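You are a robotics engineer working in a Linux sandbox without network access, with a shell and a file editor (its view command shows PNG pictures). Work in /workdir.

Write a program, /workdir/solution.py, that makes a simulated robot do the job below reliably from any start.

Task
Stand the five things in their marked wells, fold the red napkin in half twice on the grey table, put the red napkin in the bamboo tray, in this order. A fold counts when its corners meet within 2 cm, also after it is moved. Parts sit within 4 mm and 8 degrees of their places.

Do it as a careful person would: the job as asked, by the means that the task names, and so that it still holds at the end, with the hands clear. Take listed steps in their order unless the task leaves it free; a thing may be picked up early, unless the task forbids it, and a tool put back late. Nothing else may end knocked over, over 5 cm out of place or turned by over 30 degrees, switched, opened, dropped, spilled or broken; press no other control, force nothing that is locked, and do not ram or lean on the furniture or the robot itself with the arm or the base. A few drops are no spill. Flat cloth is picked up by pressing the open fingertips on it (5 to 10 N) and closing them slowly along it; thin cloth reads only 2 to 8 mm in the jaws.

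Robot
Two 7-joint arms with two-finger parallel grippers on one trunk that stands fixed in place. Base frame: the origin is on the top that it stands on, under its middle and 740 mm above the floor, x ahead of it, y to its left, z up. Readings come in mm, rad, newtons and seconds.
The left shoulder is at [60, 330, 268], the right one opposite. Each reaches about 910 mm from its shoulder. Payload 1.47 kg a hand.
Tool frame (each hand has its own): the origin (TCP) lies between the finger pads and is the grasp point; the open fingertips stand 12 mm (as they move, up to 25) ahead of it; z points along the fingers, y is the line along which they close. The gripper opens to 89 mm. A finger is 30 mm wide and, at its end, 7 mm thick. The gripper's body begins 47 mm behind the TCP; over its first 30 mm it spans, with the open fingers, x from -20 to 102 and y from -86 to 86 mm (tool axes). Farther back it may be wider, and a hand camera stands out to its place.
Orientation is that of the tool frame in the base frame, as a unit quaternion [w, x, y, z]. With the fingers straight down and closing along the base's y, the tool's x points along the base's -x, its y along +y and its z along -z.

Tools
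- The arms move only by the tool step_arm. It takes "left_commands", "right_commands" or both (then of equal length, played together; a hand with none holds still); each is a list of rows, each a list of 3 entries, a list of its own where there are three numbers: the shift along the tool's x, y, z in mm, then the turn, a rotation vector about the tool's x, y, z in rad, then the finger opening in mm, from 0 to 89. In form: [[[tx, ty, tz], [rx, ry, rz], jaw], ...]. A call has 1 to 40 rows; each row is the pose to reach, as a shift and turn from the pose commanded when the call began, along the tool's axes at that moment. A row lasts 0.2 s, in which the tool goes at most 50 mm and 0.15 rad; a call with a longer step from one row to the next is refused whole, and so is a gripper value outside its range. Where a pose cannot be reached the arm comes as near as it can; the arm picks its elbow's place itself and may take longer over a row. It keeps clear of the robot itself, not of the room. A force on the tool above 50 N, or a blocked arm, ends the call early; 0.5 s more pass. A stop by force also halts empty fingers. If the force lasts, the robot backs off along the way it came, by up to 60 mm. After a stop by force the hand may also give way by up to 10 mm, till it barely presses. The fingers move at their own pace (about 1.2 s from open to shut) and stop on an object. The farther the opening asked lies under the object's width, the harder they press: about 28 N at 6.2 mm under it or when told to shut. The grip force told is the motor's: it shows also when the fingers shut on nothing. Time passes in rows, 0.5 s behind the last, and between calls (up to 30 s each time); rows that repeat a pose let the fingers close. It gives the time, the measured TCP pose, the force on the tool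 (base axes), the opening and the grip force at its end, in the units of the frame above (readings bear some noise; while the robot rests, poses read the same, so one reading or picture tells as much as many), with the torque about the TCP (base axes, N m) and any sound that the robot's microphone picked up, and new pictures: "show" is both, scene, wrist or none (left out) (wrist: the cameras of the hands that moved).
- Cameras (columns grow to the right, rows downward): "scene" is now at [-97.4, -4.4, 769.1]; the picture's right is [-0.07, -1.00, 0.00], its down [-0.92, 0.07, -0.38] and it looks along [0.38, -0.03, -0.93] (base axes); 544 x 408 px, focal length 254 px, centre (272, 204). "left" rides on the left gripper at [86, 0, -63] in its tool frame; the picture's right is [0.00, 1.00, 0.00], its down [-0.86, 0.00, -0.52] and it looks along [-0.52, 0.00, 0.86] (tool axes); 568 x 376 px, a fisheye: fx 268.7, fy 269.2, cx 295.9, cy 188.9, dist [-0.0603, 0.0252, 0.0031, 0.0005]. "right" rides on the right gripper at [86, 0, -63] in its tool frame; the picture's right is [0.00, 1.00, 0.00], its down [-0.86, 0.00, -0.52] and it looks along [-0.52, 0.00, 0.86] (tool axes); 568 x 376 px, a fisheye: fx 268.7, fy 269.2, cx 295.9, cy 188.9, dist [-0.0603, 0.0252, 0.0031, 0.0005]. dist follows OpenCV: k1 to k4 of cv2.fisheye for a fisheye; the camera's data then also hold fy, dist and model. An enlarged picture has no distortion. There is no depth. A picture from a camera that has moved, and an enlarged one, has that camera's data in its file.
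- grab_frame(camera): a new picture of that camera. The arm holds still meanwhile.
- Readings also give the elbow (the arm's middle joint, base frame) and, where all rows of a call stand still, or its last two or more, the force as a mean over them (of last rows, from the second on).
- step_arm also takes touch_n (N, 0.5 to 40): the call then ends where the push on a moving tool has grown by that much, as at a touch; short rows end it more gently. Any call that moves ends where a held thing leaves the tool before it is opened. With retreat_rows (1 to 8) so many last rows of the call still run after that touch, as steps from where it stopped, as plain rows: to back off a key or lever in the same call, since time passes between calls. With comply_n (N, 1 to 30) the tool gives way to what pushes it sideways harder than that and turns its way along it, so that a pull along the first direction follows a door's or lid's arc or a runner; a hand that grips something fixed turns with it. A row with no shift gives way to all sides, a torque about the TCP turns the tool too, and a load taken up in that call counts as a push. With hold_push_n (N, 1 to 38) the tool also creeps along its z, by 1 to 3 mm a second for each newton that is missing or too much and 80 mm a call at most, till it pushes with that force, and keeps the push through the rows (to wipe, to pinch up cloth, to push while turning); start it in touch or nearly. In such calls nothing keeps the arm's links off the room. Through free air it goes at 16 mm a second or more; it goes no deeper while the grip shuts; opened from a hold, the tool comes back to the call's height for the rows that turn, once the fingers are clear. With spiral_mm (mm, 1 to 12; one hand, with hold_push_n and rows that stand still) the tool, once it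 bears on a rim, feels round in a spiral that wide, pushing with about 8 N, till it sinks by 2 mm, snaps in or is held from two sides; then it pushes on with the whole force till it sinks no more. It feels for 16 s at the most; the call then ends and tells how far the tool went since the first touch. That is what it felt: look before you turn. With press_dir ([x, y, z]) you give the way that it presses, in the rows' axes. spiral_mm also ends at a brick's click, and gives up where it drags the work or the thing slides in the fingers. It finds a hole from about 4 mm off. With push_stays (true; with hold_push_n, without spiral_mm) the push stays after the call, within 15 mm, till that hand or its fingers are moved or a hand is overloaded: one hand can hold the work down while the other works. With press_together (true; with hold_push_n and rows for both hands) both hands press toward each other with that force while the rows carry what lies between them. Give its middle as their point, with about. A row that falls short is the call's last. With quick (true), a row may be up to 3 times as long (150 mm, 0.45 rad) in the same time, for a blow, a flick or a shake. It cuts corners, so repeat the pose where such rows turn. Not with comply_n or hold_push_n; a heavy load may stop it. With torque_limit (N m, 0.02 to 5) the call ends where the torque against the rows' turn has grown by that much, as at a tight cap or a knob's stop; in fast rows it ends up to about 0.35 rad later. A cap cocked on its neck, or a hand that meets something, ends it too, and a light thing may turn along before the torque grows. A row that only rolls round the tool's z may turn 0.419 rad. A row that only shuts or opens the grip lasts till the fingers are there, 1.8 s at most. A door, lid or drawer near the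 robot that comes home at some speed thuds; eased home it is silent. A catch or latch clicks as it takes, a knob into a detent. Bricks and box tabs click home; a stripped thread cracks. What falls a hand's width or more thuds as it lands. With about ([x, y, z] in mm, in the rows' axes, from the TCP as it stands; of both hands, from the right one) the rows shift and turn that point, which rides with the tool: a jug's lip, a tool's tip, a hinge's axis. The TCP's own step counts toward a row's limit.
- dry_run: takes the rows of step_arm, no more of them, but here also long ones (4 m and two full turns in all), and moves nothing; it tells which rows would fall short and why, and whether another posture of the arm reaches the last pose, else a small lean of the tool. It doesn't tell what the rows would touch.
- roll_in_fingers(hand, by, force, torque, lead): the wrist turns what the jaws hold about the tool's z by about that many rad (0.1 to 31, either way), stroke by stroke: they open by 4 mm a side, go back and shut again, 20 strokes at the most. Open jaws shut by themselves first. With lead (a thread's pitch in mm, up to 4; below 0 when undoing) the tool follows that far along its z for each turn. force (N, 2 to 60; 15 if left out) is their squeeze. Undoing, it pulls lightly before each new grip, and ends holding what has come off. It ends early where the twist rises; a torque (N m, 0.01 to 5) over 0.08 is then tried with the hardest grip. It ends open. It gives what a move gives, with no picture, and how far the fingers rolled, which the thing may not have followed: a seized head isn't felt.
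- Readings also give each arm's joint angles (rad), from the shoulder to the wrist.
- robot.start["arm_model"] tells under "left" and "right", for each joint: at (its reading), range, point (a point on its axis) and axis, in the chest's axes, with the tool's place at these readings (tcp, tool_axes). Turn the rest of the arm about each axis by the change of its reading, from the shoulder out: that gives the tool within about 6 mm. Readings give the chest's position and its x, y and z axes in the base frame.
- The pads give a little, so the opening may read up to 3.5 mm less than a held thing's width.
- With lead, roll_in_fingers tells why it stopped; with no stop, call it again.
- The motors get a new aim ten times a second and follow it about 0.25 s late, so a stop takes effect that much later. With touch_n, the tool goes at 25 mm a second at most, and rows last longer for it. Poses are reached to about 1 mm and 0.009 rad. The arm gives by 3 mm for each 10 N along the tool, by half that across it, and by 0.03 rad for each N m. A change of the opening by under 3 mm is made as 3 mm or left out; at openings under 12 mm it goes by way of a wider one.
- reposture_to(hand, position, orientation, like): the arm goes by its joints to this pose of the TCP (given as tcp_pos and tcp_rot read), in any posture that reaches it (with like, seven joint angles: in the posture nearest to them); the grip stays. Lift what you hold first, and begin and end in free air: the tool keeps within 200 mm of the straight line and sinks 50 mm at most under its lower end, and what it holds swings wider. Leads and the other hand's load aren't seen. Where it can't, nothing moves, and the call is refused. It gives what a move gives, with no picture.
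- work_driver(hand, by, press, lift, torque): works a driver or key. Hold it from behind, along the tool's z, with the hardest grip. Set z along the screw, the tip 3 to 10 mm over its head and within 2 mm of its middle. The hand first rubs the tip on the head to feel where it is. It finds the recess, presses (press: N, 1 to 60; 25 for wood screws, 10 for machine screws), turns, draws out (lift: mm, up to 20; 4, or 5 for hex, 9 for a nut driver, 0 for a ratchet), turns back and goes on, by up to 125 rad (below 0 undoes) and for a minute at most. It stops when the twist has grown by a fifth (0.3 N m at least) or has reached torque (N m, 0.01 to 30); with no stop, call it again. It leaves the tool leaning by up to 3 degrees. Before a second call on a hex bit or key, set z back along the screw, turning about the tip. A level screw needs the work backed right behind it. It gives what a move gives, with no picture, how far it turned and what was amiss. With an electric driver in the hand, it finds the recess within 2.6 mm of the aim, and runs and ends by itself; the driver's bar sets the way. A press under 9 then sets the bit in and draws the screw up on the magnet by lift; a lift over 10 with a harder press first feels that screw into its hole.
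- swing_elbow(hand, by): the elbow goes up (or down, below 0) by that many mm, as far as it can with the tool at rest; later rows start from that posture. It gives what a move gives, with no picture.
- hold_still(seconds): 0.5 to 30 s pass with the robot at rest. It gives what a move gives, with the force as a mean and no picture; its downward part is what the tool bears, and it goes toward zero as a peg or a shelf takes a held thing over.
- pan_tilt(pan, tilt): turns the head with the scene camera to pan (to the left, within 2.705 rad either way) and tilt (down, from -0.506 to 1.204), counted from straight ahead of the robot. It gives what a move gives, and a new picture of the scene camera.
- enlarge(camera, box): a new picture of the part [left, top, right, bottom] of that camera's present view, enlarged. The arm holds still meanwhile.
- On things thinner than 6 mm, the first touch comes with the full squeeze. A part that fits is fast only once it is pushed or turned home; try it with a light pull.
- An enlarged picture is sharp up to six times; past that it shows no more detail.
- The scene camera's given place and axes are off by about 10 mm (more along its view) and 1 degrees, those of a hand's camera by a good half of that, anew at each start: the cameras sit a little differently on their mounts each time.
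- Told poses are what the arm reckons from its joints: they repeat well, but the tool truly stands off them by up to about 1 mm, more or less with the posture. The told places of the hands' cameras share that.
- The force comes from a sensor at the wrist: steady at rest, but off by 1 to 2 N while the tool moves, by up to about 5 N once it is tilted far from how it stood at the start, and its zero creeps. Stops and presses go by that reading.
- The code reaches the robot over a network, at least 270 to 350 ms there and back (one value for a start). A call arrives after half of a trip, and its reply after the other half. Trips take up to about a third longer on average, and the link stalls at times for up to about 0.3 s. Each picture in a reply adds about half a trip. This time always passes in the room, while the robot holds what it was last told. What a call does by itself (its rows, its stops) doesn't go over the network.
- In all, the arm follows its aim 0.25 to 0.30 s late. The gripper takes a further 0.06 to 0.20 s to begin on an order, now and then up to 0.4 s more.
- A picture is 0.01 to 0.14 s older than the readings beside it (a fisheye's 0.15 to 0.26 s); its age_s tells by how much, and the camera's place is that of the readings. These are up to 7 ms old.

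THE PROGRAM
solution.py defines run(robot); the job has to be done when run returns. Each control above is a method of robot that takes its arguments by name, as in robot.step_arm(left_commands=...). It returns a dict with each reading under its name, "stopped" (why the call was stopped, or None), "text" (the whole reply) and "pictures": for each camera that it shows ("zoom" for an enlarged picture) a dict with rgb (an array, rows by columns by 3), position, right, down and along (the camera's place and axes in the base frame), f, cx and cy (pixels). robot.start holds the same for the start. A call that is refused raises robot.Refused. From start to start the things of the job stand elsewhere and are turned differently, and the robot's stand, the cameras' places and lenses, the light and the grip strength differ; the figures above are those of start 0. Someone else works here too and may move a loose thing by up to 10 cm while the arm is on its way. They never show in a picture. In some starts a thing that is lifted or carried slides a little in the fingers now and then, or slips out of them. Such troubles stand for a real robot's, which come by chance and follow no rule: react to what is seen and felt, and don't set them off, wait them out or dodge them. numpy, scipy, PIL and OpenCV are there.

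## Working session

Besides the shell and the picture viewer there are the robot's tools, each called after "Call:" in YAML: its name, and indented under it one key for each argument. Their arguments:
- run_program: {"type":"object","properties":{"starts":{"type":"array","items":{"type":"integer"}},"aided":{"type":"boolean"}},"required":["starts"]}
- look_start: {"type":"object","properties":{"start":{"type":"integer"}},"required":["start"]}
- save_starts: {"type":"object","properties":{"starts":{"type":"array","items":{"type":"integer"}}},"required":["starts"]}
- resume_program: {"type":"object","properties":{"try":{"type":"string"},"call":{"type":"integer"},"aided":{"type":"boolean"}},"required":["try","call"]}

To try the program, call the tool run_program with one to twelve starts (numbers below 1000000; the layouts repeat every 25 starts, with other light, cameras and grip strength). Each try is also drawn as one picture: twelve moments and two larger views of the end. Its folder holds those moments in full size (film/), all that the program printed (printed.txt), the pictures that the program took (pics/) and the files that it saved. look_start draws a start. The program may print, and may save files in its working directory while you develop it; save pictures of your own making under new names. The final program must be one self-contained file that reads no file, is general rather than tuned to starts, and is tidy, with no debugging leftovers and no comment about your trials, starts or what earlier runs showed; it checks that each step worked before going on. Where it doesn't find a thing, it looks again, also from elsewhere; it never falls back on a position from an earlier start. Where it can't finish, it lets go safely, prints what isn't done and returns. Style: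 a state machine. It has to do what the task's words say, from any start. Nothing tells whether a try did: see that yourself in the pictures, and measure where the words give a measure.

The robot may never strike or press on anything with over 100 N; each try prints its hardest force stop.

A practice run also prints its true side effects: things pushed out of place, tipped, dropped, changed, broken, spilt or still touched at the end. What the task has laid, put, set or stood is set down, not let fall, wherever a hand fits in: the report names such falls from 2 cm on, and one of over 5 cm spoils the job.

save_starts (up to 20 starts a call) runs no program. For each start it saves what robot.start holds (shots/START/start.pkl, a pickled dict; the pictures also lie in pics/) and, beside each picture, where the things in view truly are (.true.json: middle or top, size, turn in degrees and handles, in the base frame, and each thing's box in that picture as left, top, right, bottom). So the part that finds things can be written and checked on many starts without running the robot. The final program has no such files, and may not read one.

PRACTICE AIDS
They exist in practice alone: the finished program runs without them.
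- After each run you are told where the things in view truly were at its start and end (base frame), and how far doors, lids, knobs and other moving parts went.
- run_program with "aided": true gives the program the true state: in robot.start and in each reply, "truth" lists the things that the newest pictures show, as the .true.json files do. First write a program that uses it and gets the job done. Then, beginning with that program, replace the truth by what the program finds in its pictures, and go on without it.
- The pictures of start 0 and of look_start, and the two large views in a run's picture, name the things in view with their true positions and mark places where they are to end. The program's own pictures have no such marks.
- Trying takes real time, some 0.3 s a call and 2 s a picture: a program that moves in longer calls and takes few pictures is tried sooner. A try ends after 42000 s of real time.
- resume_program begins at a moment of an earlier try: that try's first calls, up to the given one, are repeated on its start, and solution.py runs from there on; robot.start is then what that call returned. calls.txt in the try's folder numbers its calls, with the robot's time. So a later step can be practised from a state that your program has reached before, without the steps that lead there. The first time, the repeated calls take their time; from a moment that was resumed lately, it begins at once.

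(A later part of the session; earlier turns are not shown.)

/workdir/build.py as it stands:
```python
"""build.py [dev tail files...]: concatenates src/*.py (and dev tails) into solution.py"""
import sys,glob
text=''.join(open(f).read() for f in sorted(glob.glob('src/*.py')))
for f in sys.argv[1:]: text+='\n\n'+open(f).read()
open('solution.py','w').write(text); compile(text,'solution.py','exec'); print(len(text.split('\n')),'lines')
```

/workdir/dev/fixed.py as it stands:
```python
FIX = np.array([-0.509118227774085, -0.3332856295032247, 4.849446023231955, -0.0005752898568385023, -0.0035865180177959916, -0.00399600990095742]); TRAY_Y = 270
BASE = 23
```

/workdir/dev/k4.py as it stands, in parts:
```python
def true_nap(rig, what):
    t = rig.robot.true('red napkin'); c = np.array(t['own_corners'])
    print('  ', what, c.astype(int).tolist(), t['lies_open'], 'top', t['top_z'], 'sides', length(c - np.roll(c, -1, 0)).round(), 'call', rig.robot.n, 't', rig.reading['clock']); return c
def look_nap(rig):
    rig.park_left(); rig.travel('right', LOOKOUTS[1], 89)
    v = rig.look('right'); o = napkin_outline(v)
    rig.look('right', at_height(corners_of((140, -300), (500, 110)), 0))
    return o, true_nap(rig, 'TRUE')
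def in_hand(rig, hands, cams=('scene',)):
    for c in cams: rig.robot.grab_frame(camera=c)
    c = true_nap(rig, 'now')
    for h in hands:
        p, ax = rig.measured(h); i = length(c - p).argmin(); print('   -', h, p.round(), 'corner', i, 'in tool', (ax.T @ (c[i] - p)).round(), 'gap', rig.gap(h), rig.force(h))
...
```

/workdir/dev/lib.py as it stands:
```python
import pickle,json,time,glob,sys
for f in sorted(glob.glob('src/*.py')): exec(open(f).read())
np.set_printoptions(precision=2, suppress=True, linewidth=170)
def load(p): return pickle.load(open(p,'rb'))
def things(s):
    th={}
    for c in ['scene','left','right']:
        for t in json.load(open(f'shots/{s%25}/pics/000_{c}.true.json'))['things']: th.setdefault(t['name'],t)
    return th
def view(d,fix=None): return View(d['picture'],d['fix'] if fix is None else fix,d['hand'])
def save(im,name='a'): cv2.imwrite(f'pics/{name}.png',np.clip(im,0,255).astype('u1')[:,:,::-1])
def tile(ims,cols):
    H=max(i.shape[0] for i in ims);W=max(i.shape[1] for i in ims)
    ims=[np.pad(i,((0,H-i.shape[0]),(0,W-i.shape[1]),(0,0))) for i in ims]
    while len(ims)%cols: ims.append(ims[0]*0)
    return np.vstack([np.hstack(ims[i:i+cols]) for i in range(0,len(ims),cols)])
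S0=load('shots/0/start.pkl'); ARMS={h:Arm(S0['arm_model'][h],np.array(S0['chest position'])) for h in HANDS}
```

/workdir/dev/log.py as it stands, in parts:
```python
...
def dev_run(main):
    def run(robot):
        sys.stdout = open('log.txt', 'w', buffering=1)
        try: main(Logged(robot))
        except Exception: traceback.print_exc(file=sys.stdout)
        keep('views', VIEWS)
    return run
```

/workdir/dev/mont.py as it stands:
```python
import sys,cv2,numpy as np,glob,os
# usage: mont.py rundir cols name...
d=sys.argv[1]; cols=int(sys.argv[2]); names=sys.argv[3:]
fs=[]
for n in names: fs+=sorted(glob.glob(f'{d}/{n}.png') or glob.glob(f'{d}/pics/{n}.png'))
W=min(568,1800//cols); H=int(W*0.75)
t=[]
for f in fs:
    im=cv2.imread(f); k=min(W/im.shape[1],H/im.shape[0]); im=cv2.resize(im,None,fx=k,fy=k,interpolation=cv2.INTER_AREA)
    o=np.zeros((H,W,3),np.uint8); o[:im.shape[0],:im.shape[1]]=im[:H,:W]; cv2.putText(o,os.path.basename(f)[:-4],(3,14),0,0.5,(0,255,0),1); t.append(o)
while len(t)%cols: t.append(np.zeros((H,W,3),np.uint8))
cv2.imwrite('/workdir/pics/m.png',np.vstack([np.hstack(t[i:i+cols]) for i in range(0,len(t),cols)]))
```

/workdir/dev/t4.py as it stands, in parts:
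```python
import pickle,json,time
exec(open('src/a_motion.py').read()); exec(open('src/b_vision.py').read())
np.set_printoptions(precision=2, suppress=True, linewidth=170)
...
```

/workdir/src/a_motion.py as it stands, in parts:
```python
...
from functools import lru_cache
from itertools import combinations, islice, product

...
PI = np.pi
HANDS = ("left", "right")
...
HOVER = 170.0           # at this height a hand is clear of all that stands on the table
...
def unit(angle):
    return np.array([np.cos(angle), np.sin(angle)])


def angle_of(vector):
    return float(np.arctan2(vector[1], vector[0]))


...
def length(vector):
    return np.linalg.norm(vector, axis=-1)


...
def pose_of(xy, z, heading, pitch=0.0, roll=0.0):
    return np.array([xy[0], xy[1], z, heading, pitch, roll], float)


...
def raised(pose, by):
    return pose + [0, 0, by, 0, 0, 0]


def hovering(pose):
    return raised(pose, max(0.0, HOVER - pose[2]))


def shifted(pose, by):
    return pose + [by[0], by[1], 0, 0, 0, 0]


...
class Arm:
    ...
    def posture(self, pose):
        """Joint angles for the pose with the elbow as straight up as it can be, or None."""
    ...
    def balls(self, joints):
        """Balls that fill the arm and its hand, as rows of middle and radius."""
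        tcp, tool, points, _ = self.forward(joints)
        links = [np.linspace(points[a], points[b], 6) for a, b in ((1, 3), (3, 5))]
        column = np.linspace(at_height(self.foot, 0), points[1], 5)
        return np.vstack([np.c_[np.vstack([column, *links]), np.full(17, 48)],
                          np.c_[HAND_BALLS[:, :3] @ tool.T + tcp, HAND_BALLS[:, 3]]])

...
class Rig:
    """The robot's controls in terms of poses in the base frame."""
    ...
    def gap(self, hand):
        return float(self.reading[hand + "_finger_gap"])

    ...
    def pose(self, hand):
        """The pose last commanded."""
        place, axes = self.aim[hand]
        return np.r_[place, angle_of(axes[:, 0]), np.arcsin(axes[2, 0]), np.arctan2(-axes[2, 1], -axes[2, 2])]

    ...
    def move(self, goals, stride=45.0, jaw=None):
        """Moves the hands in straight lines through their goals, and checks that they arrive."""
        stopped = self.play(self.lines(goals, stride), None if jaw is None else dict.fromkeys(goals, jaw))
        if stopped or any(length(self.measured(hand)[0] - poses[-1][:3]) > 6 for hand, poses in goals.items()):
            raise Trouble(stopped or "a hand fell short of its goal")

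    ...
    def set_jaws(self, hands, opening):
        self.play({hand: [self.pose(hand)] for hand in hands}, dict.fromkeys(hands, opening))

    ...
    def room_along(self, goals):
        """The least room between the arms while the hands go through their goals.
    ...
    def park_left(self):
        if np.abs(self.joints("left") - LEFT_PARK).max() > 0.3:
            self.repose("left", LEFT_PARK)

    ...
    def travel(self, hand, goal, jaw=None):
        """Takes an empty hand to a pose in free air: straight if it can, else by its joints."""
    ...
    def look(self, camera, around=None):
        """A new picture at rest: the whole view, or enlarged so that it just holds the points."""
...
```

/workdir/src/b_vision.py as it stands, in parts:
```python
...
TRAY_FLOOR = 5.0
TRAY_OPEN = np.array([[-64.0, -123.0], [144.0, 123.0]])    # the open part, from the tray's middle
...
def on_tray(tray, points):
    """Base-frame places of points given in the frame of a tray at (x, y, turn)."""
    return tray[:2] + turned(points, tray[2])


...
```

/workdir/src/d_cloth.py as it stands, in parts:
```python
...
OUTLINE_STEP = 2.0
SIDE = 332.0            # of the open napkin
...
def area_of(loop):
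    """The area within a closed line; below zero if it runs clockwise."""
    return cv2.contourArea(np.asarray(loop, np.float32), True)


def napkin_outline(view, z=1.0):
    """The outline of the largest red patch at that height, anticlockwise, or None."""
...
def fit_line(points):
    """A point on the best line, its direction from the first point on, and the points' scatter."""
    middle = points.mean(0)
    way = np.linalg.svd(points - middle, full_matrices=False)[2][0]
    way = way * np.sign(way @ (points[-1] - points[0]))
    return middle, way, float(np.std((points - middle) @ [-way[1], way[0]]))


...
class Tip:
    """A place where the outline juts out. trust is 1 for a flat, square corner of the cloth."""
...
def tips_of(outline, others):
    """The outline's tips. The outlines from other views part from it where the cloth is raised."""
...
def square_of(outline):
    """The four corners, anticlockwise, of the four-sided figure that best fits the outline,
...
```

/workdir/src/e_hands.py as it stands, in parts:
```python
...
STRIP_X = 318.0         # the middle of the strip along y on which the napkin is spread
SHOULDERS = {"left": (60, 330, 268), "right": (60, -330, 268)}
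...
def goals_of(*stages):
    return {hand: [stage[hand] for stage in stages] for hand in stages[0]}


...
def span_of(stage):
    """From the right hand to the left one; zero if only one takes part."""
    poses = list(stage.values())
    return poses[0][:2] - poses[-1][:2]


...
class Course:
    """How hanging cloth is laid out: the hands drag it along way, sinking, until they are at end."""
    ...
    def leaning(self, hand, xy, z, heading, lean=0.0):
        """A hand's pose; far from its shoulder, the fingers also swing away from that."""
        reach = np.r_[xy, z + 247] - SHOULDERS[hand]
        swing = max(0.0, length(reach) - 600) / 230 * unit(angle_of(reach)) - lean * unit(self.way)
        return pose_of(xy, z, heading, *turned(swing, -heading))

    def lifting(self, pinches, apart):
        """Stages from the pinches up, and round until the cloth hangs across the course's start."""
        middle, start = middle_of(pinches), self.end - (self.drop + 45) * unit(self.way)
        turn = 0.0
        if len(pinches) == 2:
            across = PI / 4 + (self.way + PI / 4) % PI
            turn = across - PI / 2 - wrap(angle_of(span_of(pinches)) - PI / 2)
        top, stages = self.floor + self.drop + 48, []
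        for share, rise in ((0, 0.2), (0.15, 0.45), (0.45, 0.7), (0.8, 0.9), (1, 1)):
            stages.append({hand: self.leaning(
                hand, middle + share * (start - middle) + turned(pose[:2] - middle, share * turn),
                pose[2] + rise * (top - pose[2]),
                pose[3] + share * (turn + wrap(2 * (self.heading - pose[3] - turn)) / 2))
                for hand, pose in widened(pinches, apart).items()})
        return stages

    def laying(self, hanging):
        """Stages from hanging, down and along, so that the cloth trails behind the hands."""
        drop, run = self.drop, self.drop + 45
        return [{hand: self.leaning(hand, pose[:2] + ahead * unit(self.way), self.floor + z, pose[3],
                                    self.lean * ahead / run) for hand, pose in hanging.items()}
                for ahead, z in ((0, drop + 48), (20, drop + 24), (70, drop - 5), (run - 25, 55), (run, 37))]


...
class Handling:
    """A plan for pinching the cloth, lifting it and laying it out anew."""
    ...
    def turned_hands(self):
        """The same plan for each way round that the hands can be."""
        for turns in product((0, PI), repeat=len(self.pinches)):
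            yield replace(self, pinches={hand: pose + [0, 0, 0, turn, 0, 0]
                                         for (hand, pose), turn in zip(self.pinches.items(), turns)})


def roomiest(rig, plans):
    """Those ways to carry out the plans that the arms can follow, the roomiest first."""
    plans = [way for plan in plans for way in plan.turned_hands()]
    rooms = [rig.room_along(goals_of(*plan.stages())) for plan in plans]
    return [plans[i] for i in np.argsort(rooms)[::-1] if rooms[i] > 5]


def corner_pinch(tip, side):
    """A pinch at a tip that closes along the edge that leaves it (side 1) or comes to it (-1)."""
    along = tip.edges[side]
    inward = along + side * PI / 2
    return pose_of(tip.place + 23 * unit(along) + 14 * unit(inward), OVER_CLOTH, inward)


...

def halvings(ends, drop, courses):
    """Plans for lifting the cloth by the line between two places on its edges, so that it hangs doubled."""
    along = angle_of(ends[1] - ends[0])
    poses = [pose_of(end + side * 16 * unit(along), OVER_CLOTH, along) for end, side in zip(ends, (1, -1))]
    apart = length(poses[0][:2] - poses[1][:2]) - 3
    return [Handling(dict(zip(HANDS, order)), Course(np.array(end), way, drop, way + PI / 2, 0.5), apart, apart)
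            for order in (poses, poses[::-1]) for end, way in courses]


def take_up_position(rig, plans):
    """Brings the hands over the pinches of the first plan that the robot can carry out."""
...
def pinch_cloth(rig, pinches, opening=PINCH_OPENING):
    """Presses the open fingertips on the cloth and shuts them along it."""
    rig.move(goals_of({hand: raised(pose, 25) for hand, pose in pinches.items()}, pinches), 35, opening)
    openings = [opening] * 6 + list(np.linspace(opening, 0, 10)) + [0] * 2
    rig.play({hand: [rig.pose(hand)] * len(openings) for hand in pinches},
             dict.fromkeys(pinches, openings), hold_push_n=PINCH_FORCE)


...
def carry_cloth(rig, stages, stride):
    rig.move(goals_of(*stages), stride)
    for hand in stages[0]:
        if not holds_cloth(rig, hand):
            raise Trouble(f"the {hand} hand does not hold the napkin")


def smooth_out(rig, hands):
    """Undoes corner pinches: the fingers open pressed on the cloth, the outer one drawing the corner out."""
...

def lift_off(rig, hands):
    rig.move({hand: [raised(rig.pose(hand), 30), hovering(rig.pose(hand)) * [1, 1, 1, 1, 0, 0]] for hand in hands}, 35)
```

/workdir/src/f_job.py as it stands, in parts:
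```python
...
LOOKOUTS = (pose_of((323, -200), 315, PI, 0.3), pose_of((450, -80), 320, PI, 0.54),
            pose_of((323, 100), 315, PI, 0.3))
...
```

```bash
cd /workdir; cut -c1-190 runs/025_start0/log.txt; ls runs/025_start0/pics | tr '\n' ' '; cp runs/025_start0/calls.txt /tmp/c.txt; python3 dev/mont.py runs/025_start0 4 '*zoom' '*left' '*right' | tail -1
```

```text
   TRUE [[302, -93, 1], [224, -34, 17], [289, 75, 1], [430, -140, 3]] 0.32 top 53.0 sides [ 99. 128. 257. 136.] call 5 t 345.0
   tips [ 433.48 -141.56] [289.18  71.08] arc 342 {1: 1.431266093608808, -1: 3.026267985791585} {1: -1.7589851555984946, -1: -0.037899657208265755}
   {'left': array([311.64,  56.22,  33.  ,  -1.61,   0.  ,   0.  ]), 'right': array([ 422.81, -116.84,   33.  ,    6.14,    0.  ,    0.  ])} 1.5707963267948966
   now [[302, -93, 1], [224, -35, 17], [312, 75, 0], [430, -126, 0]] 0.28 top 52.0 sides [ 99. 142. 233. 132.] call 13 t 370.2
   - left [313.  55.  26.] corner 2 in tool [-20.   1.  26.] gap 2.0 [-0.8  0.6 10.2]
   - right [ 424. -116.   27.] corner 3 in tool [ 7. 10. 27.] gap 2.0 [-0.2 -0.4  6.8]
   now [[461, -239, 59], [156, -305, 69], [183, -232, 307], [466, -239, 303]] 0.15 top 341.0 sides [312. 250. 283. 244.] call 18 t 378.6
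   - left [ 183. -236.  346.] corner 2 in tool [-15.   4.  35.] gap 2.0 [ 2.5 -0.5 -1. ]
   - right [ 452. -237.  346.] corner 3 in tool [-1. 14. 43.] gap 2.0 [-3.1 -0.2  0. ]
   now [[475, -191, 1], [142, -192, 1], [182, 125, 2], [466, 114, 5]] 0.91 top 27.0 sides [333. 320. 284. 305.] call 21 t 384.0
   - left [185. 110.  37.] corner 2 in tool [-15.   3.  35.] gap 2.0 [ 2.2 -0.8  0.2]
   - right [450. 111.  39.] corner 3 in tool [ 3. 16. 34.] gap 2.0 [-1.9  0.2  0.9]
   now [[475, -191, 1], [142, -192, 1], [150, 123, 1], [469, 135, 2]] 0.95 top 13.0 sides [333. 315. 319. 326.] call 24 t 389.7
   - left [165. 110.  26.] corner 2 in tool [-13.  15.  25.] gap 36.0 [ 1.  -0.6  3.5]
   - right [470. 111.  26.] corner 3 in tool [24. -1. 24.] gap 35.6 [-1.   0.4  3.4]
   TRUE [[475, -191, 1], [142, -192, 1], [148, 127, 1], [468, 133, 1]] 0.95 top 11.0 sides [333. 319. 320. 324.] call 31 t 401.9
   tips [ 142.   -194.55] [ 477.33 -192.5 ] arc 338 {1: -0.009878161560602736, -1: 1.5707963267948966} {1: 1.6431890020922049, -1: -3.098312645548312}
   {'left': array([ 165.14, -180.78,   33.  ,    1.56,    0.  ,    0.  ]), 'right': array([ 453.75, -179.51,   33.  ,   -1.53,    0.  ,    0.  ])} -1.5707963267948966
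   now [[462, -189, 0], [159, -193, 0], [151, 125, 1], [478, 119, 1]] 0.9 top 18.0 sides [303. 318. 327. 308.] call 39 t 429.8
   - left [ 166. -183.   26.] corner 1 in tool [-10.  -7.  26.] gap 0.0 [ 0.9 -0.7  6.6]
   - right [ 455. -179.   26.] corner 0 in tool [10. -6. 26.] gap 1.6 [-1.8  0.2  8.1]
   now [[460, -189, 0], [172, -204, 1], [149, 121, 1], [476, 119, 1]] 0.92 top 15.0 sides [288. 326. 327. 308.] call 42 t 442.3
   - left [ 172. -180.   26.] corner 1 in tool [-24.  -0.  25.] gap 2.8 [ 8.8 -0.4  7. ]
   - right [ 453. -179.   26.] corner 0 in tool [10. -6. 26.] gap 1.6 [-5.2 -0.2 10.4]
   now [[452, 102, 304], [178, 93, 321], [166, 135, 53], [486, 157, 57]] 0.18 top 336.0 sides [275. 272. 321. 255.] call 47 t 449.1
   - left [179. 116. 347.] corner 1 in tool [-23.  -1.  26.] gap 2.4 [ 2.6 -0.3  0.2]
   - right [453. 118. 346.] corner 0 in tool [25.  7. 36.] gap 1.6 [-2.8 -0.2 -0.1]
   now [[435, -238, 1], [183, -254, 12], [155, 71, 1], [486, 68, 1]] 0.92 top 26.0 sides [253. 326. 331. 310.] call 50 t 455.3
   - left [ 184. -231.   37.] corner 1 in tool [-23.  -1.  26.] gap 2.4 [ 0.1 -0.9 -0.4]
   - right [ 454. -230.   36.] corner 0 in tool [ 8. 19. 35.] gap 1.6 [-0.1  0.3  0.2]
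   now [[435, -238, 1], [158, -254, 1], [158, 71, 1], [488, 63, 1]] 0.92 top 12.0 sides [277. 325. 330. 306.] call 53 t 461.0
   - left [ 165. -231.   26.] corner 1 in tool [-23.  -8.  25.] gap 36.0 [ 2.3 -1.6  3.4]
   - right [ 473. -230.   27.] corner 0 in tool [ 9. 38. 26.] gap 36.0 [-2.5 -0.1  5.3]
   TRUE [[432, -240, 1], [158, -256, 1], [158, 71, 1], [488, 63, 1]] 0.93 top 18.0 sides [274. 327. 330. 308.] call 61 t 482.5
241_right.json 241_right.png 243_zoom.json 243_zoom.png 252_scene.json 252_scene.png 255_left.json 255_left.png 256_right.json 256_right.png 257_scene.json 257_scene.png 259_left.json 259_left.png 260_right.json 260_right.png 262_left.json 262_left.png 263_right.json 263_right.png 268_right.json 268_right.png 271_zoom.json 271_zoom.png 280_scene.json 280_scene.png 283_scene.json 283_scene.png 286_left.json 286_left.png 287_right.json 287_right.png 288_scene.json 288_scene.png 290_left.json 290_left.png 291_right.json 291_right.png 293_left.json 293_left.png 294_right.json 294_right.png 301_right.json 301_right.png 303_zoom.json 303_zoom.png 
```

```bash
cd /workdir; python3 dev/mont.py runs/025_start0 4 '255*' '256*' '259*' '260*' '262*' '263*' '268*' '271*' '293*' '294*' '301*' '303*'
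```

```text
(no output)
```

View /workdir/pics/m.png

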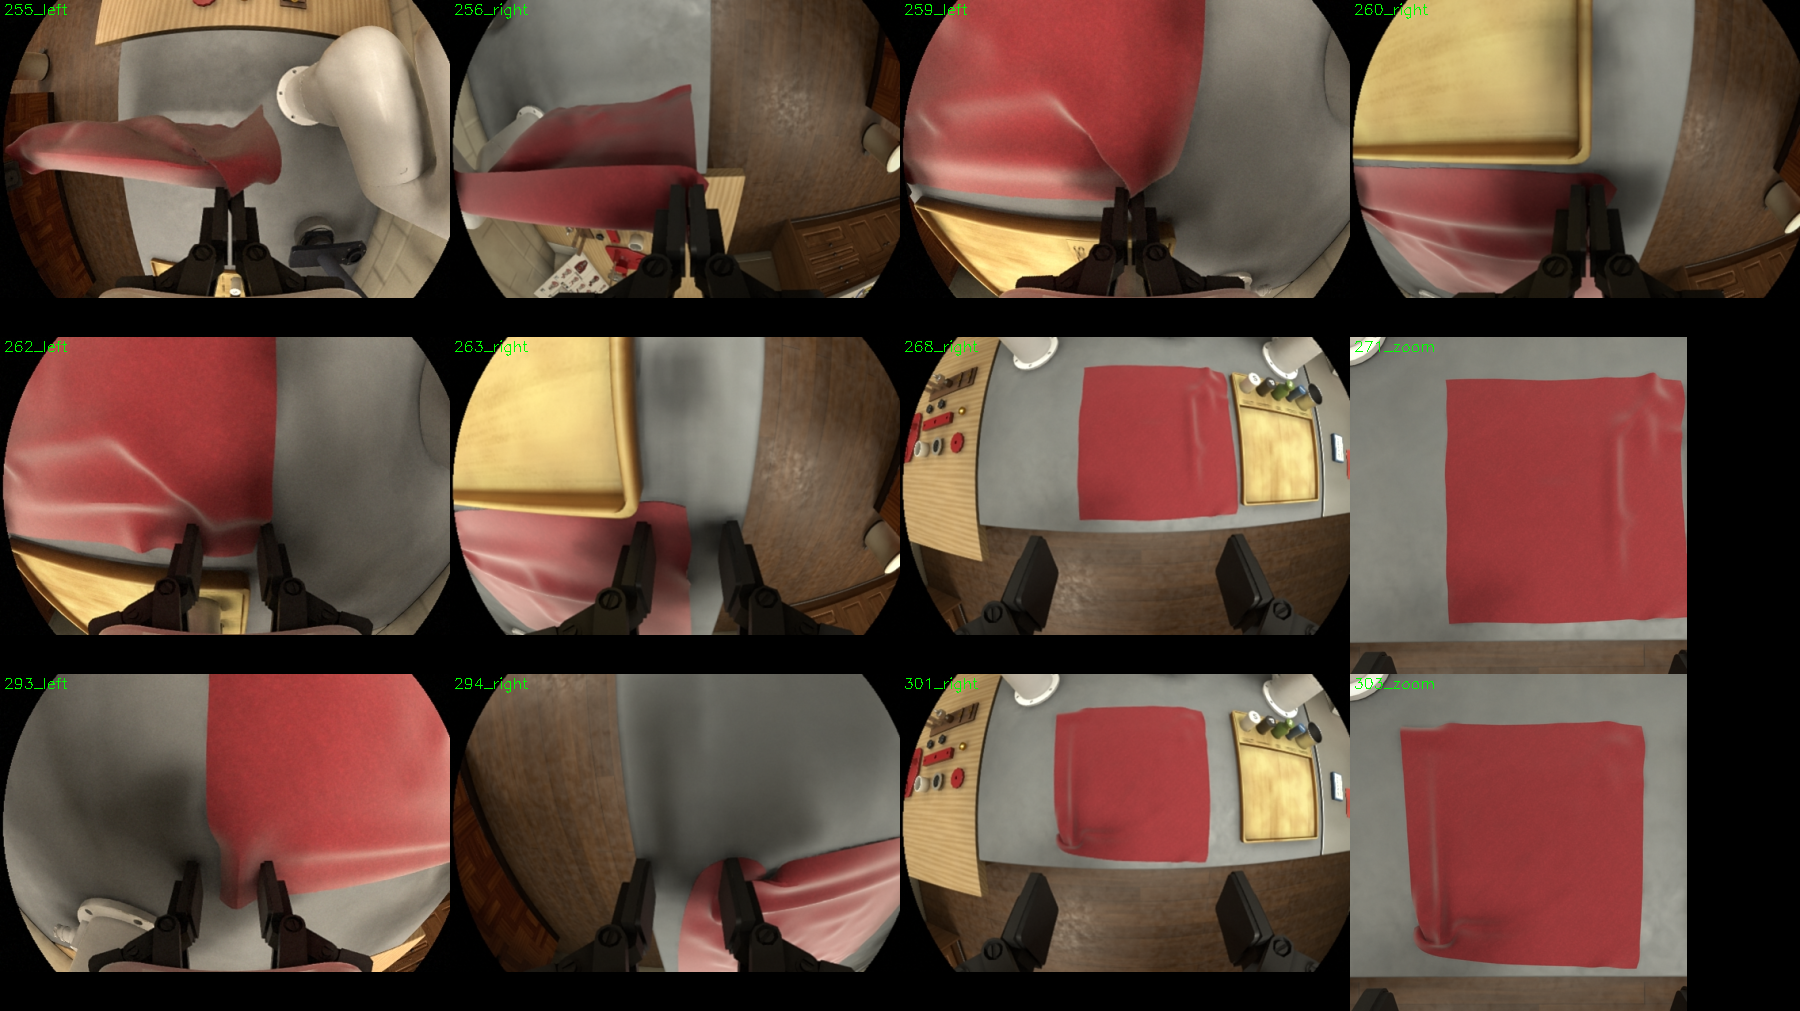

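```bash
cd /workdir; python3 - <<'E'
s=open('src/e_hands.py').read()
s=s.replace('''        reach = np.r_[xy, z + 247] - SHOULDERS[hand]
''','''        reach = np.r_[xy + 247 * np.sin(lean) * unit(self.way), z + 247 * np.cos(lean)] - SHOULDERS[hand]
''')
s=s.replace('''def lift_off(rig, hands):
    rig.move({hand: [raised(rig.pose(hand), 30), hovering(rig.pose(hand)) * [1, 1, 1, 1, 0, 0]] for hand in hands}, 35)
''','''def lift_off(rig, hands, aside=(0, 0)):
    poses = {hand: shifted(rig.pose(hand), aside) for hand in hands}
    rig.move({hand: [raised(pose, 12), raised(pose, 50), hovering(pose)] for hand, pose in poses.items()}, 35)


def stowings(corners, tray):
    """Plans for carrying the folded napkin, by the ends of the side from corners[0] to corners[1], into the tray."""
    ways = [angle_of(corners[(i + 1) % 4] - corners[i]) for i in range(4)]
    tips = [Tip(corners[i], {1: ways[i], -1: ways[i - 1] + PI}, 1.0, 0) for i in (0, 1)]
    pinches = {"left": corner_pinch(tips[1], -1), "right": corner_pinch(tips[0], 1)}
    course = Course(on_tray(tray, (TRAY_OPEN[1, 0] - 33, -15)), tray[2], SIDE / 2 - 30, tray[2], 0.0, TRAY_FLOOR)
    apart = length(span_of(pinches))
    return [Handling(pinches, course, apart, apart)]
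''')
open('src/e_hands.py','w').write(s)
s=open('src/d_cloth.py').read()
s+='''

def middle_line(outline, tips):
    """The ends of the line that halves the napkin, measured off from a side that lies smooth, or None."""
    half, found = int(SIDE / 2 / OUTLINE_STEP), []
    for first, second in permutations(tips, 2):
        edge = np.roll(outline, -first.index, 0)[:(second.index - first.index) % len(outline)]
        if not 0.9 < len(edge) / 2 / half < 1.15:
            continue
        sides = (np.roll(outline[::-1], first.index, 0)[:half + 15], np.roll(outline, -second.index, 0)[:half + 15])
        lines = [fit_line(points[3:-3]) for points in (edge, *sides)]
        flaws = np.array([(length(second.place - first.place) - SIDE) / 10,
                          *[line[2] / 3 for line in lines], *[lines[0][1] @ line[1] / 0.12 for line in lines[1:]],
                          *[0.25 / tip.trust for tip in (first, second)]])
        ends = [side[np.abs(length(side - tip.place) - SIDE / 2).argmin()]
                for side, tip in zip(sides, (first, second))]
        print('   flaws', first.place, second.place, flaws)
        if np.abs(flaws).max() < 1:
            found.append((flaws @ flaws, np.array(ends)))
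    return min(found, key=lambda entry: entry[0])[1] if found and area_of(outline) > 0.8 * SIDE ** 2 else None
'''
open('src/d_cloth.py','w').write(s)
s=open('src/a_motion.py').read()
s=s.replace("import combinations, islice, product","import combinations, islice, permutations, product")
open('src/a_motion.py','w').write(s)
E
cat >> dev/k4.py <<'E'
def spread_of(c): return length(c[:, None, :2] - c[:, :2]).round().astype(int).tolist()
def do_handle(rig, plans, smooth=False):
    plan = take_up_position(rig, roomiest(rig, plans)); print('  ', plan.pinches, plan.course.way)
    todo = dict(plan.pinches)
    for opening in (36, 44, 50):
        pinch_cloth(rig, todo, opening); in_hand(rig, HANDS)
        todo = {h: p for h, p in todo.items() if not 0.8 < rig.gap(h) < 16}
        if not todo: break
    stages = plan.course.lifting(plan.pinches, plan.apart); carry_cloth(rig, stages, 25)
    in_hand(rig, HANDS, ('left', 'right', 'scene'))
    carry_cloth(rig, plan.course.laying(stages[-1]), 25); in_hand(rig, HANDS, ('left', 'right'))
    if smooth: smooth_out(rig, HANDS); lift_off(rig, HANDS)
    else: rig.set_jaws(HANDS, 26); lift_off(rig, HANDS, 22 * unit(plan.course.way))
def sq(o):
    c, stray = square_of(o); print('   square', c.round().tolist(), length(c - np.roll(c, -1, 0)), stray); return c
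E
cat > dev/m.py <<'E'
def main(robot):
    rig = Rig(robot); rig.fix['right'] = FIX; rig.tag = 'nap'
    o, c = look_nap(rig); ends = middle_line(o, tips_of(o, [o])); print(ends)
    do_handle(rig, halvings(ends, SIDE / 2 - 16, [((STRIP_X, -140), -PI / 2)]))
    o, c = look_nap(rig); print(spread_of(c)); q = sq(o)
    i = length(q - np.roll(q, -1, 0)).argmax(); q = np.roll(q, -i, 0)
    do_handle(rig, halvings(np.array([q[:2].mean(0), q[2:].mean(0)]), SIDE / 2 - 16, [((410, -50), 0)]))
    o, c = look_nap(rig); print(spread_of(c)); q = sq(o)
    i = (q + np.roll(q, -1, 0))[:, 0].argmax(); q = np.roll(q, -i, 0)
    do_handle(rig, stowings(q, np.array([300.5, 270, 0])), True)
    rig.park_left(); rig.travel('right', LOOKOUTS[2], 89); rig.look('right'); print(spread_of(true_nap(rig, 'END')))
run = dev_run(main)
E
cat > dev/t11.py <<'E'
exec(open('dev/lib.py').read())
class R: start=S0
rig=Rig(R)
def detail(plan):
    for st in plan.stages():
        j={h:rig.arms[h].posture(p) for h,p in st.items()}
        if any(v is None for v in j.values()): print({h:(p.round(1).tolist(),j[h] is None) for h,p in st.items()}); continue
        one,other=(rig.arms[h].balls(j[h]) for h in HANDS)
        D=length(one[:, None, :3] - other[:, :3]) - one[:, 3:] - other[:, 3]
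        print([p.round(1).tolist() for p in st.values()],round(D.min()),np.array(np.unravel_index(D.argmin(),D.shape)))
def rooms(plans): print(np.array([[rig.room_along(goals_of(*w.stages())) for w in p.turned_hands()] for p in plans]).round().tolist())
if __name__=='__main__':
    rooms(halvings(np.array([[145,-26.],[472,-26]]),150,[((318,-140),-PI/2)]))
    rooms(halvings(np.array([[318,-148.],[318,18]]),150,[((410,-50),0)]))
    for ty in (220,270,320):
        P=stowings(np.array([[418,-133.],[418,33],[252,33],[252,-133]]),np.array([300.5,ty,0])); rooms(P)
    detail(P[0])
    V=load('runs/025_start0/views.pkl')
    for d in V[2::2]:
        o=napkin_outline(view(d)); print(middle_line(o,tips_of(o,[o])))
E
python3 dev/t11.py; grep -n "271\|272" runs/025_start0/calls.txt
```

```text
[[57.0, 57.0, 57.0, 57.0], [-inf, -inf, 37.0, -inf]]
[[-84.0, -84.0, -84.0, -84.0], [-6.0, 35.0, -66.0, -6.0]]
[[-inf, -inf, -inf, -inf]]
[[-inf, -inf, -inf, -inf]]
[[-inf, -inf, -inf, -inf]]
[[404.0, 10.0, 170.0, 3.1, 0.0, 0.0], [404.0, -110.0, 170.0, 3.1, 0.0, 0.0]] 0 [19 18]
[[404.0, 10.0, 33.0, 3.1, 0.0, 0.0], [404.0, -110.0, 33.0, 3.1, 0.0, 0.0]] 0 [19 18]
[[404.0, 10.0, 64.2, 3.1, 0.0, 0.0], [404.0, -110.0, 64.2, 3.1, 0.0, 0.0]] 0 [19 18]
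[[378.0, 63.2, 103.2, 3.1, 0.0, 0.0], [378.0, -56.8, 103.2, 3.1, 0.0, 0.0]] 0 [19 18]
[[325.9, 169.8, 142.2, 3.1, 0.0, 0.0], [325.9, 49.8, 142.2, 3.1, 0.0, 0.0]] 0 [19 18]
{'left': ([265.2, 294.0, 173.4, 3.1, 0.0, 0.0], True), 'right': ([265.2, 174.0, 173.4, 3.1, 0.0, 0.0], False)}
{'left': ([230.5, 365.0, 189.0, 3.1, 0.0, 0.0], True), 'right': ([230.5, 245.0, 189.0, 3.1, -0.0, -0.1], False)}
{'left': ([230.5, 365.0, 189.0, 3.1, 0.0, 0.0], True), 'right': ([230.5, 245.0, 189.0, 3.1, -0.0, -0.1], False)}
{'left': ([250.5, 365.0, 165.0, 3.1, 0.0, 0.0], True), 'right': ([250.5, 245.0, 165.0, 3.1, -0.0, -0.1], False)}
{'left': ([300.5, 365.0, 136.0, 3.1, 0.0, 0.0], True), 'right': ([300.5, 245.0, 136.0, 3.1, -0.1, -0.1], False)}
[[386.5, 365.0, 60.0, 3.1, 0.0, 0.0], [386.5, 245.0, 60.0, 3.1, -0.1, -0.2]] 14 [19 18]
[[411.5, 365.0, 42.0, 3.1, 0.0, 0.0], [411.5, 245.0, 42.0, 3.1, -0.2, -0.3]] 18 [19 18]
   flaws [ 142.   -194.55] [ 477.33 -192.5 ] [ 0.33  0.34  0.17  0.21  0.12 -0.01  0.27  0.28]
   flaws [ 477.33 -192.5 ] [468.8  138.39] [-0.1   0.38  0.23  0.19  0.1  -0.37  0.28  0.42]
   flaws [468.8  138.39] [148.69 127.  ] [-1.17  0.78  0.17  0.65 -0.06  0.11  0.42  0.56]
   flaws [468.8  138.39] [138.41  88.79] [0.21 2.12 0.17 0.27 0.18 0.33 0.42 2.58]
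   flaws [148.69 127.  ] [ 142.   -194.55] [-1.04  0.58  0.53  0.28  0.14  0.16  0.56  0.27]
[[143.82 -28.82]
 [475.   -26.31]]
   flaws [ 160.43 -264.69] [ 458.4  -240.61] [-3.31  0.46  0.59  1.12  0.44  1.81  0.35  0.89]
   flaws [490.44  66.11] [157.14  67.8 ] [ 0.13  0.32  0.19  0.45  0.12 -0.27  0.41  0.41]
   flaws [157.14  67.8 ] [ 160.43 -264.69] [ 0.05  0.57  0.24  0.12  0.25 -0.43  0.41  0.35]
   flaws [ 458.4  -240.61] [490.44  66.11] [-2.36  1.26  0.49  0.24 -1.42 -0.38  0.89  0.41]
   flaws [ 154.23 -178.96] [ 458.4  -240.61] [-2.16  4.31  0.31  1.12 -0.09  1.12  2.92  0.89]
[[ 484.   -100.18]
 [ 156.    -98.  ]]
159:159 271.3 s step_arm
160:160 272.7 s hold_still
```

```bash
cd /workdir; python3 - <<'E'
s=open('src/e_hands.py').read()
s=s.replace('''        swing = max(0.0, length(reach) - 600) / 230 * unit(angle_of(reach)) - lean * unit(self.way)
''','''        excess = max(0.0, length(reach) - 600) + min(0.0, length(reach[:2]) - 240)
        swing = excess / 230 * unit(angle_of(reach)) - lean * unit(self.way)
''')
s=s[:s.index('\n\ndef stowings')]
s=s.replace("def halvings(ends, drop, courses):","def halvings(ends, end, way, floor=0.0):")
s=s.replace('''    return [Handling(dict(zip(HANDS, order)), Course(np.array(end), way, drop, way + PI / 2, 0.5), apart, apart)
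            for order in (poses, poses[::-1]) for end, way in courses]''','''    course = Course(np.array(end), way, SIDE / 2 - 16, way + PI / 2, 0.5, floor)
    return [Handling(dict(zip(HANDS, order)), course, apart, apart) for order in (poses, poses[::-1])]''')
open('src/e_hands.py','w').write(s)
s=open('dev/m.py').read()
s=s.replace("SIDE / 2 - 16, [((STRIP_X, -140), -PI / 2)]","(STRIP_X, -140), -PI / 2").replace("SIDE / 2 - 16, [((410, -50), 0)]","(410, -50), 0")
s=s.replace("stowings(q, np.array([300.5, 270, 0])), True","halvings(q[:2] - (12, 0), (420, 250), 0, 5.0)")
open('dev/m.py','w').write(s)
s=open('dev/t11.py').read()
s=s[:s.index("if __name__")]+'''if __name__=='__main__':
    for ty in (220,270,320):
        P=halvings(np.array([[406,-133.],[406,33]]),(420,ty-20),0,5.); rooms(P)
    detail(list(P[1].turned_hands())[1])
'''
open('dev/t11.py','w').write(s)
E
python3 dev/t11.py; tail -62 runs/025_start0/calls.txt | sed -n 28,34p;  python3 build.py dev/log.py dev/fixed.py dev/k4.py dev/m.py
```

```text
[[-75.0, -75.0, -75.0, -75.0], [-6.0, -inf, -66.0, -6.0]]
[[-75.0, -75.0, -75.0, -75.0], [-6.0, -inf, -66.0, -6.0]]
[[-75.0, -75.0, -75.0, -75.0], [-6.0, -inf, -66.0, -6.0]]
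[[406.0, 17.0, 170.0, 1.6, 0.0, 0.0], [406.0, -117.0, 170.0, 4.7, 0.0, 0.0]] 38 [21 21]
[[406.0, 17.0, 33.0, 1.6, 0.0, 0.0], [406.0, -117.0, 33.0, 4.7, 0.0, 0.0]] 38 [21 21]
[[406.0, 15.5, 67.0, 1.6, 0.0, 0.0], [406.0, -115.5, 67.0, 4.7, 0.0, 0.0]] 35 [22 22]
[[378.8, 68.0, 109.5, 1.6, 0.0, 0.0], [378.8, -63.0, 109.5, 4.7, 0.0, 0.0]] 35 [21 21]
[[324.6, 173.0, 152.0, 1.6, 0.0, 0.0], [324.6, 42.0, 152.0, 4.7, 0.0, 0.0]] 35 [21 21]
{'left': ([261.2, 295.5, 186.0, 1.6, 0.0, 0.2], True), 'right': ([261.2, 164.5, 186.0, 4.7, 0.0, 0.0], False)}
{'left': ([225.0, 365.5, 203.0, 1.6, -0.1, 0.3], True), 'right': ([225.0, 234.5, 203.0, 4.7, -0.1, 0.0], False)}
{'left': ([225.0, 365.5, 203.0, 1.6, -0.1, 0.3], True), 'right': ([225.0, 234.5, 203.0, 4.7, -0.1, 0.0], False)}
{'left': ([245.0, 365.5, 179.0, 1.6, -0.0, 0.2], True), 'right': ([245.0, 234.5, 179.0, 4.7, -0.1, -0.0], False)}
[[295.0, 365.5, 150.0, 1.6, -0.0, 0.2], [295.0, 234.5, 150.0, 4.7, -0.2, -0.1]] 53 [21 21]
[[395.0, 365.5, 60.0, 1.6, -0.0, 0.4], [395.0, 234.5, 60.0, 4.7, -0.4, -0.1]] 80 [21 19]
[[420.0, 365.5, 42.0, 1.6, -0.0, 0.5], [420.0, 234.5, 42.0, 4.7, -0.5, -0.1]] 81 [17 17]
227 398.6 s step_arm
228 399.9 s hold_still
229 400.3 s grab_frame
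230 401.9 s hold_still
231 402.3 s enlarge
232 408.9 s reposture_to
233 411.0 s step_arm
1444 lines
```

```bash
cd /workdir; cat > dev/t12.py <<'E'
exec(open('dev/lib.py').read())
a=ARMS['left']; print(a.low,a.high); print(a.points)
for y in (270,330):
 for z in (42,120,200,260):
  for roll in (-0.3,0,0.3):
    print(y,z,roll,''.join('#' if a.posture(pose_of((x,y),z,PI/2,0,roll)) is not None else '.' for x in range(200,440,10)))
print(a.posture(pose_of((300,300),200,PI/2,0,0)))
E
python3 dev/t12.py
```

```text
[-3.05 -2.02 -3.05 -0.05 -3.05 -1.66 -3.05] [3.05 2.06 3.05 3.16 3.05 3.11 3.05]
[[ 59.9 330.1 268.2]
 [ 59.9 330.1 268.2]
 [ 98.6 312.4 558.1]
 [138.6 279.3 550.8]
 [405.   58.3 491.1]
 [405.   58.3 491.1]
 [462.9   9.4 394. ]]
270 42 -0.3 ...........####.########
270 42 0 ......##################
270 42 0.3 ########################
270 120 -0.3 .........##....#########
270 120 0 ...........#############
270 120 0.3 ...#####################
270 200 -0.3 ....................####
270 200 0 ..............##########
270 200 0.3 ......##################
270 260 -0.3 .....................###
270 260 0 ...............#########
270 260 0.3 .......#################
330 42 -0.3 .......##...############
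330 42 0 ......##################
330 42 0.3 ########################
330 120 -0.3 ................########
330 120 0 #...........############
330 120 0.3 .....###################
330 200 -0.3 .....................###
330 200 0 ...............#########
330 200 0.3 .......#################
330 260 -0.3 ......................##
330 260 0 ................########
330 260 0.3 ........################
None
```

```bash
cd /workdir; python3 - <<'E'
s=open('src/e_hands.py').read()
s=s.replace("min(0.0, length(reach[:2]) - 240)","min(0.0, length(reach[:2]) - min(210 + z / 2, 310))")
s=s.replace("far from its shoulder, the fingers also swing away from that","near to or far from its shoulder it leans more, which eases the reach")
open('src/e_hands.py','w').write(s)
E
python3 dev/t11.py
```

```text
[[-75.0, -75.0, -75.0, -75.0], [-6.0, 19.0, -66.0, -6.0]]
[[-75.0, -75.0, -75.0, -75.0], [-6.0, 27.0, -66.0, -6.0]]
[[-75.0, -75.0, -75.0, -75.0], [-6.0, 33.0, -66.0, -6.0]]
[[406.0, 17.0, 170.0, 1.6, 0.0, 0.0], [406.0, -117.0, 170.0, 4.7, 0.0, 0.0]] 38 [21 21]
[[406.0, 17.0, 33.0, 1.6, 0.0, 0.0], [406.0, -117.0, 33.0, 4.7, 0.0, 0.0]] 38 [21 21]
[[406.0, 15.5, 67.0, 1.6, 0.0, 0.0], [406.0, -115.5, 67.0, 4.7, 0.0, 0.0]] 35 [22 22]
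[[378.8, 68.0, 109.5, 1.6, 0.0, 0.0], [378.8, -63.0, 109.5, 4.7, 0.0, 0.0]] 35 [21 21]
[[324.6, 173.0, 152.0, 1.6, 0.0, 0.0], [324.6, 42.0, 152.0, 4.7, 0.0, 0.0]] 35 [21 21]
[[261.2, 295.5, 186.0, 1.6, 0.1, 0.4], [261.2, 164.5, 186.0, 4.7, 0.0, 0.0]] 36 [21 21]
[[225.0, 365.5, 203.0, 1.6, -0.1, 0.6], [225.0, 234.5, 203.0, 4.7, -0.1, 0.0]] 69 [21 21]
[[225.0, 365.5, 203.0, 1.6, -0.1, 0.6], [225.0, 234.5, 203.0, 4.7, -0.1, 0.0]] 69 [21 21]
[[245.0, 365.5, 179.0, 1.6, -0.1, 0.5], [245.0, 234.5, 179.0, 4.7, -0.1, -0.0]] 59 [21 21]
[[295.0, 365.5, 150.0, 1.6, -0.0, 0.2], [295.0, 234.5, 150.0, 4.7, -0.2, -0.1]] 53 [21 21]
[[395.0, 365.5, 60.0, 1.6, -0.0, 0.4], [395.0, 234.5, 60.0, 4.7, -0.4, -0.1]] 80 [21 19]
[[420.0, 365.5, 42.0, 1.6, -0.0, 0.5], [420.0, 234.5, 42.0, 4.7, -0.5, -0.1]] 81 [17 17]
```

```bash
cd /workdir; sed -i 's/((0, 0.2), (0.15, 0.45), (0.45, 0.7), (0.8, 0.9), (1, 1))/((0, 0.2), (0, 0.5), (0.08, 0.8), (0.3, 1), (0.65, 1), (1, 1))/' src/e_hands.py; python3 dev/t11.py | head -3; python3 build.py dev/log.py dev/fixed.py dev/k4.py dev/m.py
```

```text
[[-75.0, -75.0, -75.0, -75.0], [-6.0, 22.0, -66.0, -6.0]]
[[-75.0, -75.0, -75.0, -75.0], [-6.0, 22.0, -66.0, -6.0]]
[[-75.0, -75.0, -75.0, -75.0], [-6.0, 27.0, -66.0, -6.0]]
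1444 lines
```

Call:
resume_program:
  try: "025_start0"
  call: 231
  aided: true

```text
start 0: the program ran to its end; ended at 449 s after 22 calls; force stops 0; side effects: none; picture: runs/026_start0/film.png
truly, at the start (base frame, mm): salt shaker middle [89.0, -233.0, 32.0], turned -155.0 degrees; pepper shaker middle [356.0, -372.0, 32.0], turned -31.0 degrees; oil cruet middle [430.0, -299.0, 38.0], turned -31.0 degrees; toothpick case middle [225.0, -190.0, 36.0], turned 85.0 degrees; water cup middle [337.0, -213.0, 36.0], turned -119.0 degrees; red napkin middle [321.0, -45.0, 18.0], its own corners [[302.0, -93.0, 1.0], [224.0, -34.0, 17.0], [289.0, 75.0, 1.0], [430.0, -140.0, 3.0]], 32% lying open; grey table top [153.0, -15.0, 0.0], turned -90.0 degrees; taste tray top [341.0, 270.0, 5.0], turned 90.0 degrees; hand grip middle [285.0, -560.0, 6.0], turned 90.0 degrees; bamboo tray middle [301.0, 270.0, 10.0], turned 90.0 degrees; seed catcher middle [285.0, -655.0, 10.0], turned 90.0 degrees; cap nut middle [195.0, -555.0, 9.0], turned -90.0 degrees
truly, at the end (base frame, mm): salt shaker middle [188.0, 170.0, 37.0], turned 92.0 degrees; pepper shaker middle [188.0, 216.0, 37.0], turned 9.0 degrees; oil cruet middle [187.0, 265.0, 43.0], turned -28.0 degrees; toothpick case middle [188.0, 309.0, 41.0], turned 60.0 degrees; water cup middle [188.0, 360.0, 41.0], turned -108.0 degrees; red napkin middle [320.0, -57.0, 2.0], its own corners [[488.0, 18.0, 1.0], [157.0, 22.0, 1.0], [158.0, 20.0, 2.0], [487.0, 16.0, 2.0]], 49% lying open; grey table top [153.0, -15.0, 0.0], turned -90.0 degrees; taste tray top [340.0, 270.0, 5.0], turned 90.0 degrees
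truly, parts that move: red mailer left inner wall turns from 90 (shut) to 0 (open) degrees: 0 at the start, 0 to 0 on the way, 0 at the end; red mailer left wall top turns from 90 (shut) to 0 (open) degrees: 0 at the start, 0 to 0 on the way, 0 at the end; red mailer left outer wall turns from 90 (shut) to 0 (open) degrees: -0 at the start, -0 to -0 on the way, -0 at the end; red mailer left front ear turns from 90 (shut) to 0 (open) degrees: -0 at the start, -0 to -0 on the way, -0 at the end; red mailer left back ear turns from 90 (shut) to 0 (open) degrees: 0 at the start, 0 to 0 on the way, 0 at the end; red mailer front wall turns from 90 (shut) to 0 (open) degrees: 0 at the start, 0 to 0 on the way, 0 at the end
```

```bash
cd /workdir; grep -v flaws runs/026_start0/log.txt | cut -c1-190; tail -12 runs/026_start0/calls.log | cut -c1-330;  ls runs/026_start0/pics | tr '\n' ' '
```

```text
   TRUE [[475, -191, 1], [142, -192, 1], [148, 127, 1], [468, 133, 1]] 0.95 top 11.0 sides [333. 319. 320. 324.] call 5 t 407.1
[[144.   -28.47]
 [475.   -25.6 ]]
   {'left': array([160.  , -28.34,  33.  ,   0.01,   0.  ,   0.  ]), 'right': array([459.  , -25.74,  33.  ,   0.01,   0.  ,   0.  ])} -1.5707963267948966
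   now [[481, -173, 1], [147, -179, 1], [147, 116, 1], [475, 121, 1]] 0.89 top 17.0 sides [334. 295. 328. 294.] call 13 t 434.4
   - left [161. -30.  26.] corner 2 in tool [ -13. -146.   24.] gap 2.0 [ 0.4 -1.4  5.5]
   - right [460. -24.  26.] corner 3 in tool [  16. -144.   26.] gap 2.0 [-1.3 -0.6  7.3]
   now [[485, 64, 18], [153, 49, 17], [156, 61, 23], [482, 66, 23]] 0.08 top 184.0 sides [332.  14. 326.   6.] call 17 t 438.2
   - left [170.  56. 194.] corner 2 in tool [-10.   4. 172.] gap 2.0 [ 0.7 -1.1  0. ]
   - right [465.  55. 194.] corner 3 in tool [ 18. -12. 170.] gap 2.0 [ 0.   0.  -0.2]
   now [[488, 18, 1], [157, 22, 1], [158, 20, 2], [487, 16, 2]] 0.48 top 24.0 sides [331.   2. 329.   2.] call 20 t 443.7
   - left [ 169. -139.   34.] corner 2 in tool [ -11. -124.  104.] gap 2.0 [ 1.2 -1.7  0.9]
   - right [ 464. -141.   33.] corner 3 in tool [  24. -123.  102.] gap 2.0 [0.3 0.1 0.2]
Traceback (most recent call last):
  File "solution.py", line 1375, in run
    try: main(Logged(robot))
         ~~~~^^^^^^^^^^^^^^^
  File "solution.py", line 1435, in main
    do_handle(rig, halvings(ends, (STRIP_X, -140), -PI / 2))
    ~~~~~~~~~^^^^^^^^^^^^^^^^^^^^^^^^^^^^^^^^^^^^^^^^^^^^^^^
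  File "solution.py", line 1427, in do_handle
    else: rig.set_jaws(HANDS, 26); lift_off(rig, HANDS, 22 * unit(plan.course.way))
                                   ~~~~~~~~^^^^^^^^^^^^^^^^^^^^^^^^^^^^^^^^^^^^^^^^
  File "solution.py", line 1066, in lift_off
    rig.move({hand: [raised(pose, 12), raised(pose, 50), hovering(pose)] for hand, pose in poses.items()}, 35)
    ~~~~~~~~^^^^^^^^^^^^^^^^^^^^^^^^^^^^^^^^^^^^^^^^^^^^^^^^^^^^^^^^^^^^^^^^^^^^^^^^^^^^^^^^^^^^^^^^^^^^^^^^^^
  File "solution.py", line 299, in move
    raise Trouble(stopped or "a hand fell short of its goal")
<run_path>.Trouble: a hand fell short of its goal
12 step_arm {'left_commands': 18, 'right_commands': 18, 'hold_push_n': 7.0} real 147 t=434.4 |l [160.8, -29.8, 26.0] F[0.4, -1.4, 5.5] gap 2.0 gf 28.3 |r [460.2, -23.5, 26.5] F[-1.3, -0.6, 7.3] gap 2.0 gf 28.2 None
13 grab_frame {'camera': 'scene'} real 152
14 step_arm {'left_commands': 12, 'right_commands': 12} real 183 t=438.2 |l [169.7, 55.9, 194.5] F[0.7, -1.1, 0.0] gap 2.0 gf 27.4 |r [464.8, 54.6, 193.5] F[0.0, 0.0, -0.2] gap 2.0 gf 28.0 None
15 grab_frame {'camera': 'left'} real 187
16 grab_frame {'camera': 'right'} real 193
17 grab_frame {'camera': 'scene'} real 199
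18 step_arm {'left_commands': 14, 'right_commands': 14} real 249 t=443.7 |l [169.1, -138.7, 33.7] F[1.2, -1.7, 0.9] gap 2.0 gf 28.6 |r [463.9, -140.6, 33.0] F[0.3, 0.1, 0.2] gap 2.0 gf 27.7 None
19 grab_frame {'camera': 'left'} real 257
20 grab_frame {'camera': 'right'} real 267
21 step_arm {'left_commands': 1, 'right_commands': 1} real 284 t=446.2 |l [169.3, -138.2, 33.1] F[1.6, -1.7, 1.2] gap 26.0 gf 0.2 |r [464.2, -140.5, 33.2] F[0.3, 0.1, 0.1] gap 26.0 gf 0.1 None
22 step_arm {'left_commands': 6, 'right_commands': 6} real 308 t=449.2 |l [169.9, -160.7, 97.7] F[1.3, -1.6, 1.0] gap 26.0 gf 0.1 |r [464.5, -163.5, 110.7] F[0.0, 0.0, -0.1] gap 26.0 gf 0.0 None
      > left hand out of reach, approached as far as the arm can: row 4 (row 4: the arm would meet the other arm; short by 13.0 mm and 0.0 rad)
273_zoom.json 273_zoom.png 276_right.json 276_right.png 278_zoom.json 278_zoom.png 287_scene.json 287_scene.png 289_left.json 289_left.png 290_right.json 290_right.png 291_scene.json 291_scene.png 293_left.json 293_left.png 294_right.json 294_right.png 
```

```bash
cd /workdir; python3 - <<'E'
s=open('src/e_hands.py').read()
s=s.replace("[raised(pose, 12), raised(pose, 50), hovering(pose)]","[raised(pose, 12), pose_of(pose, 100, pose[3]), pose_of(pose, HOVER, pose[3])]")
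open('src/e_hands.py','w').write(s)
s=open('dev/m.py').read()
a=s.index("    o, c = look_nap(rig); ends"); b=s.index("    o, c = look_nap(rig); print(spread_of")
s=s[:a]+"    rig.move({h: [pose_of(rig.pose(h), HOVER, rig.pose(h)[3])] for h in HANDS})\n"+s[b:]
open('dev/m.py','w').write(s)
E
tail -2 runs/026_start0/calls.txt; python3 build.py dev/log.py dev/fixed.py dev/k4.py dev/m.py
```

```text
252 446.2 s step_arm
253 449.2 s step_arm
1443 lines
```

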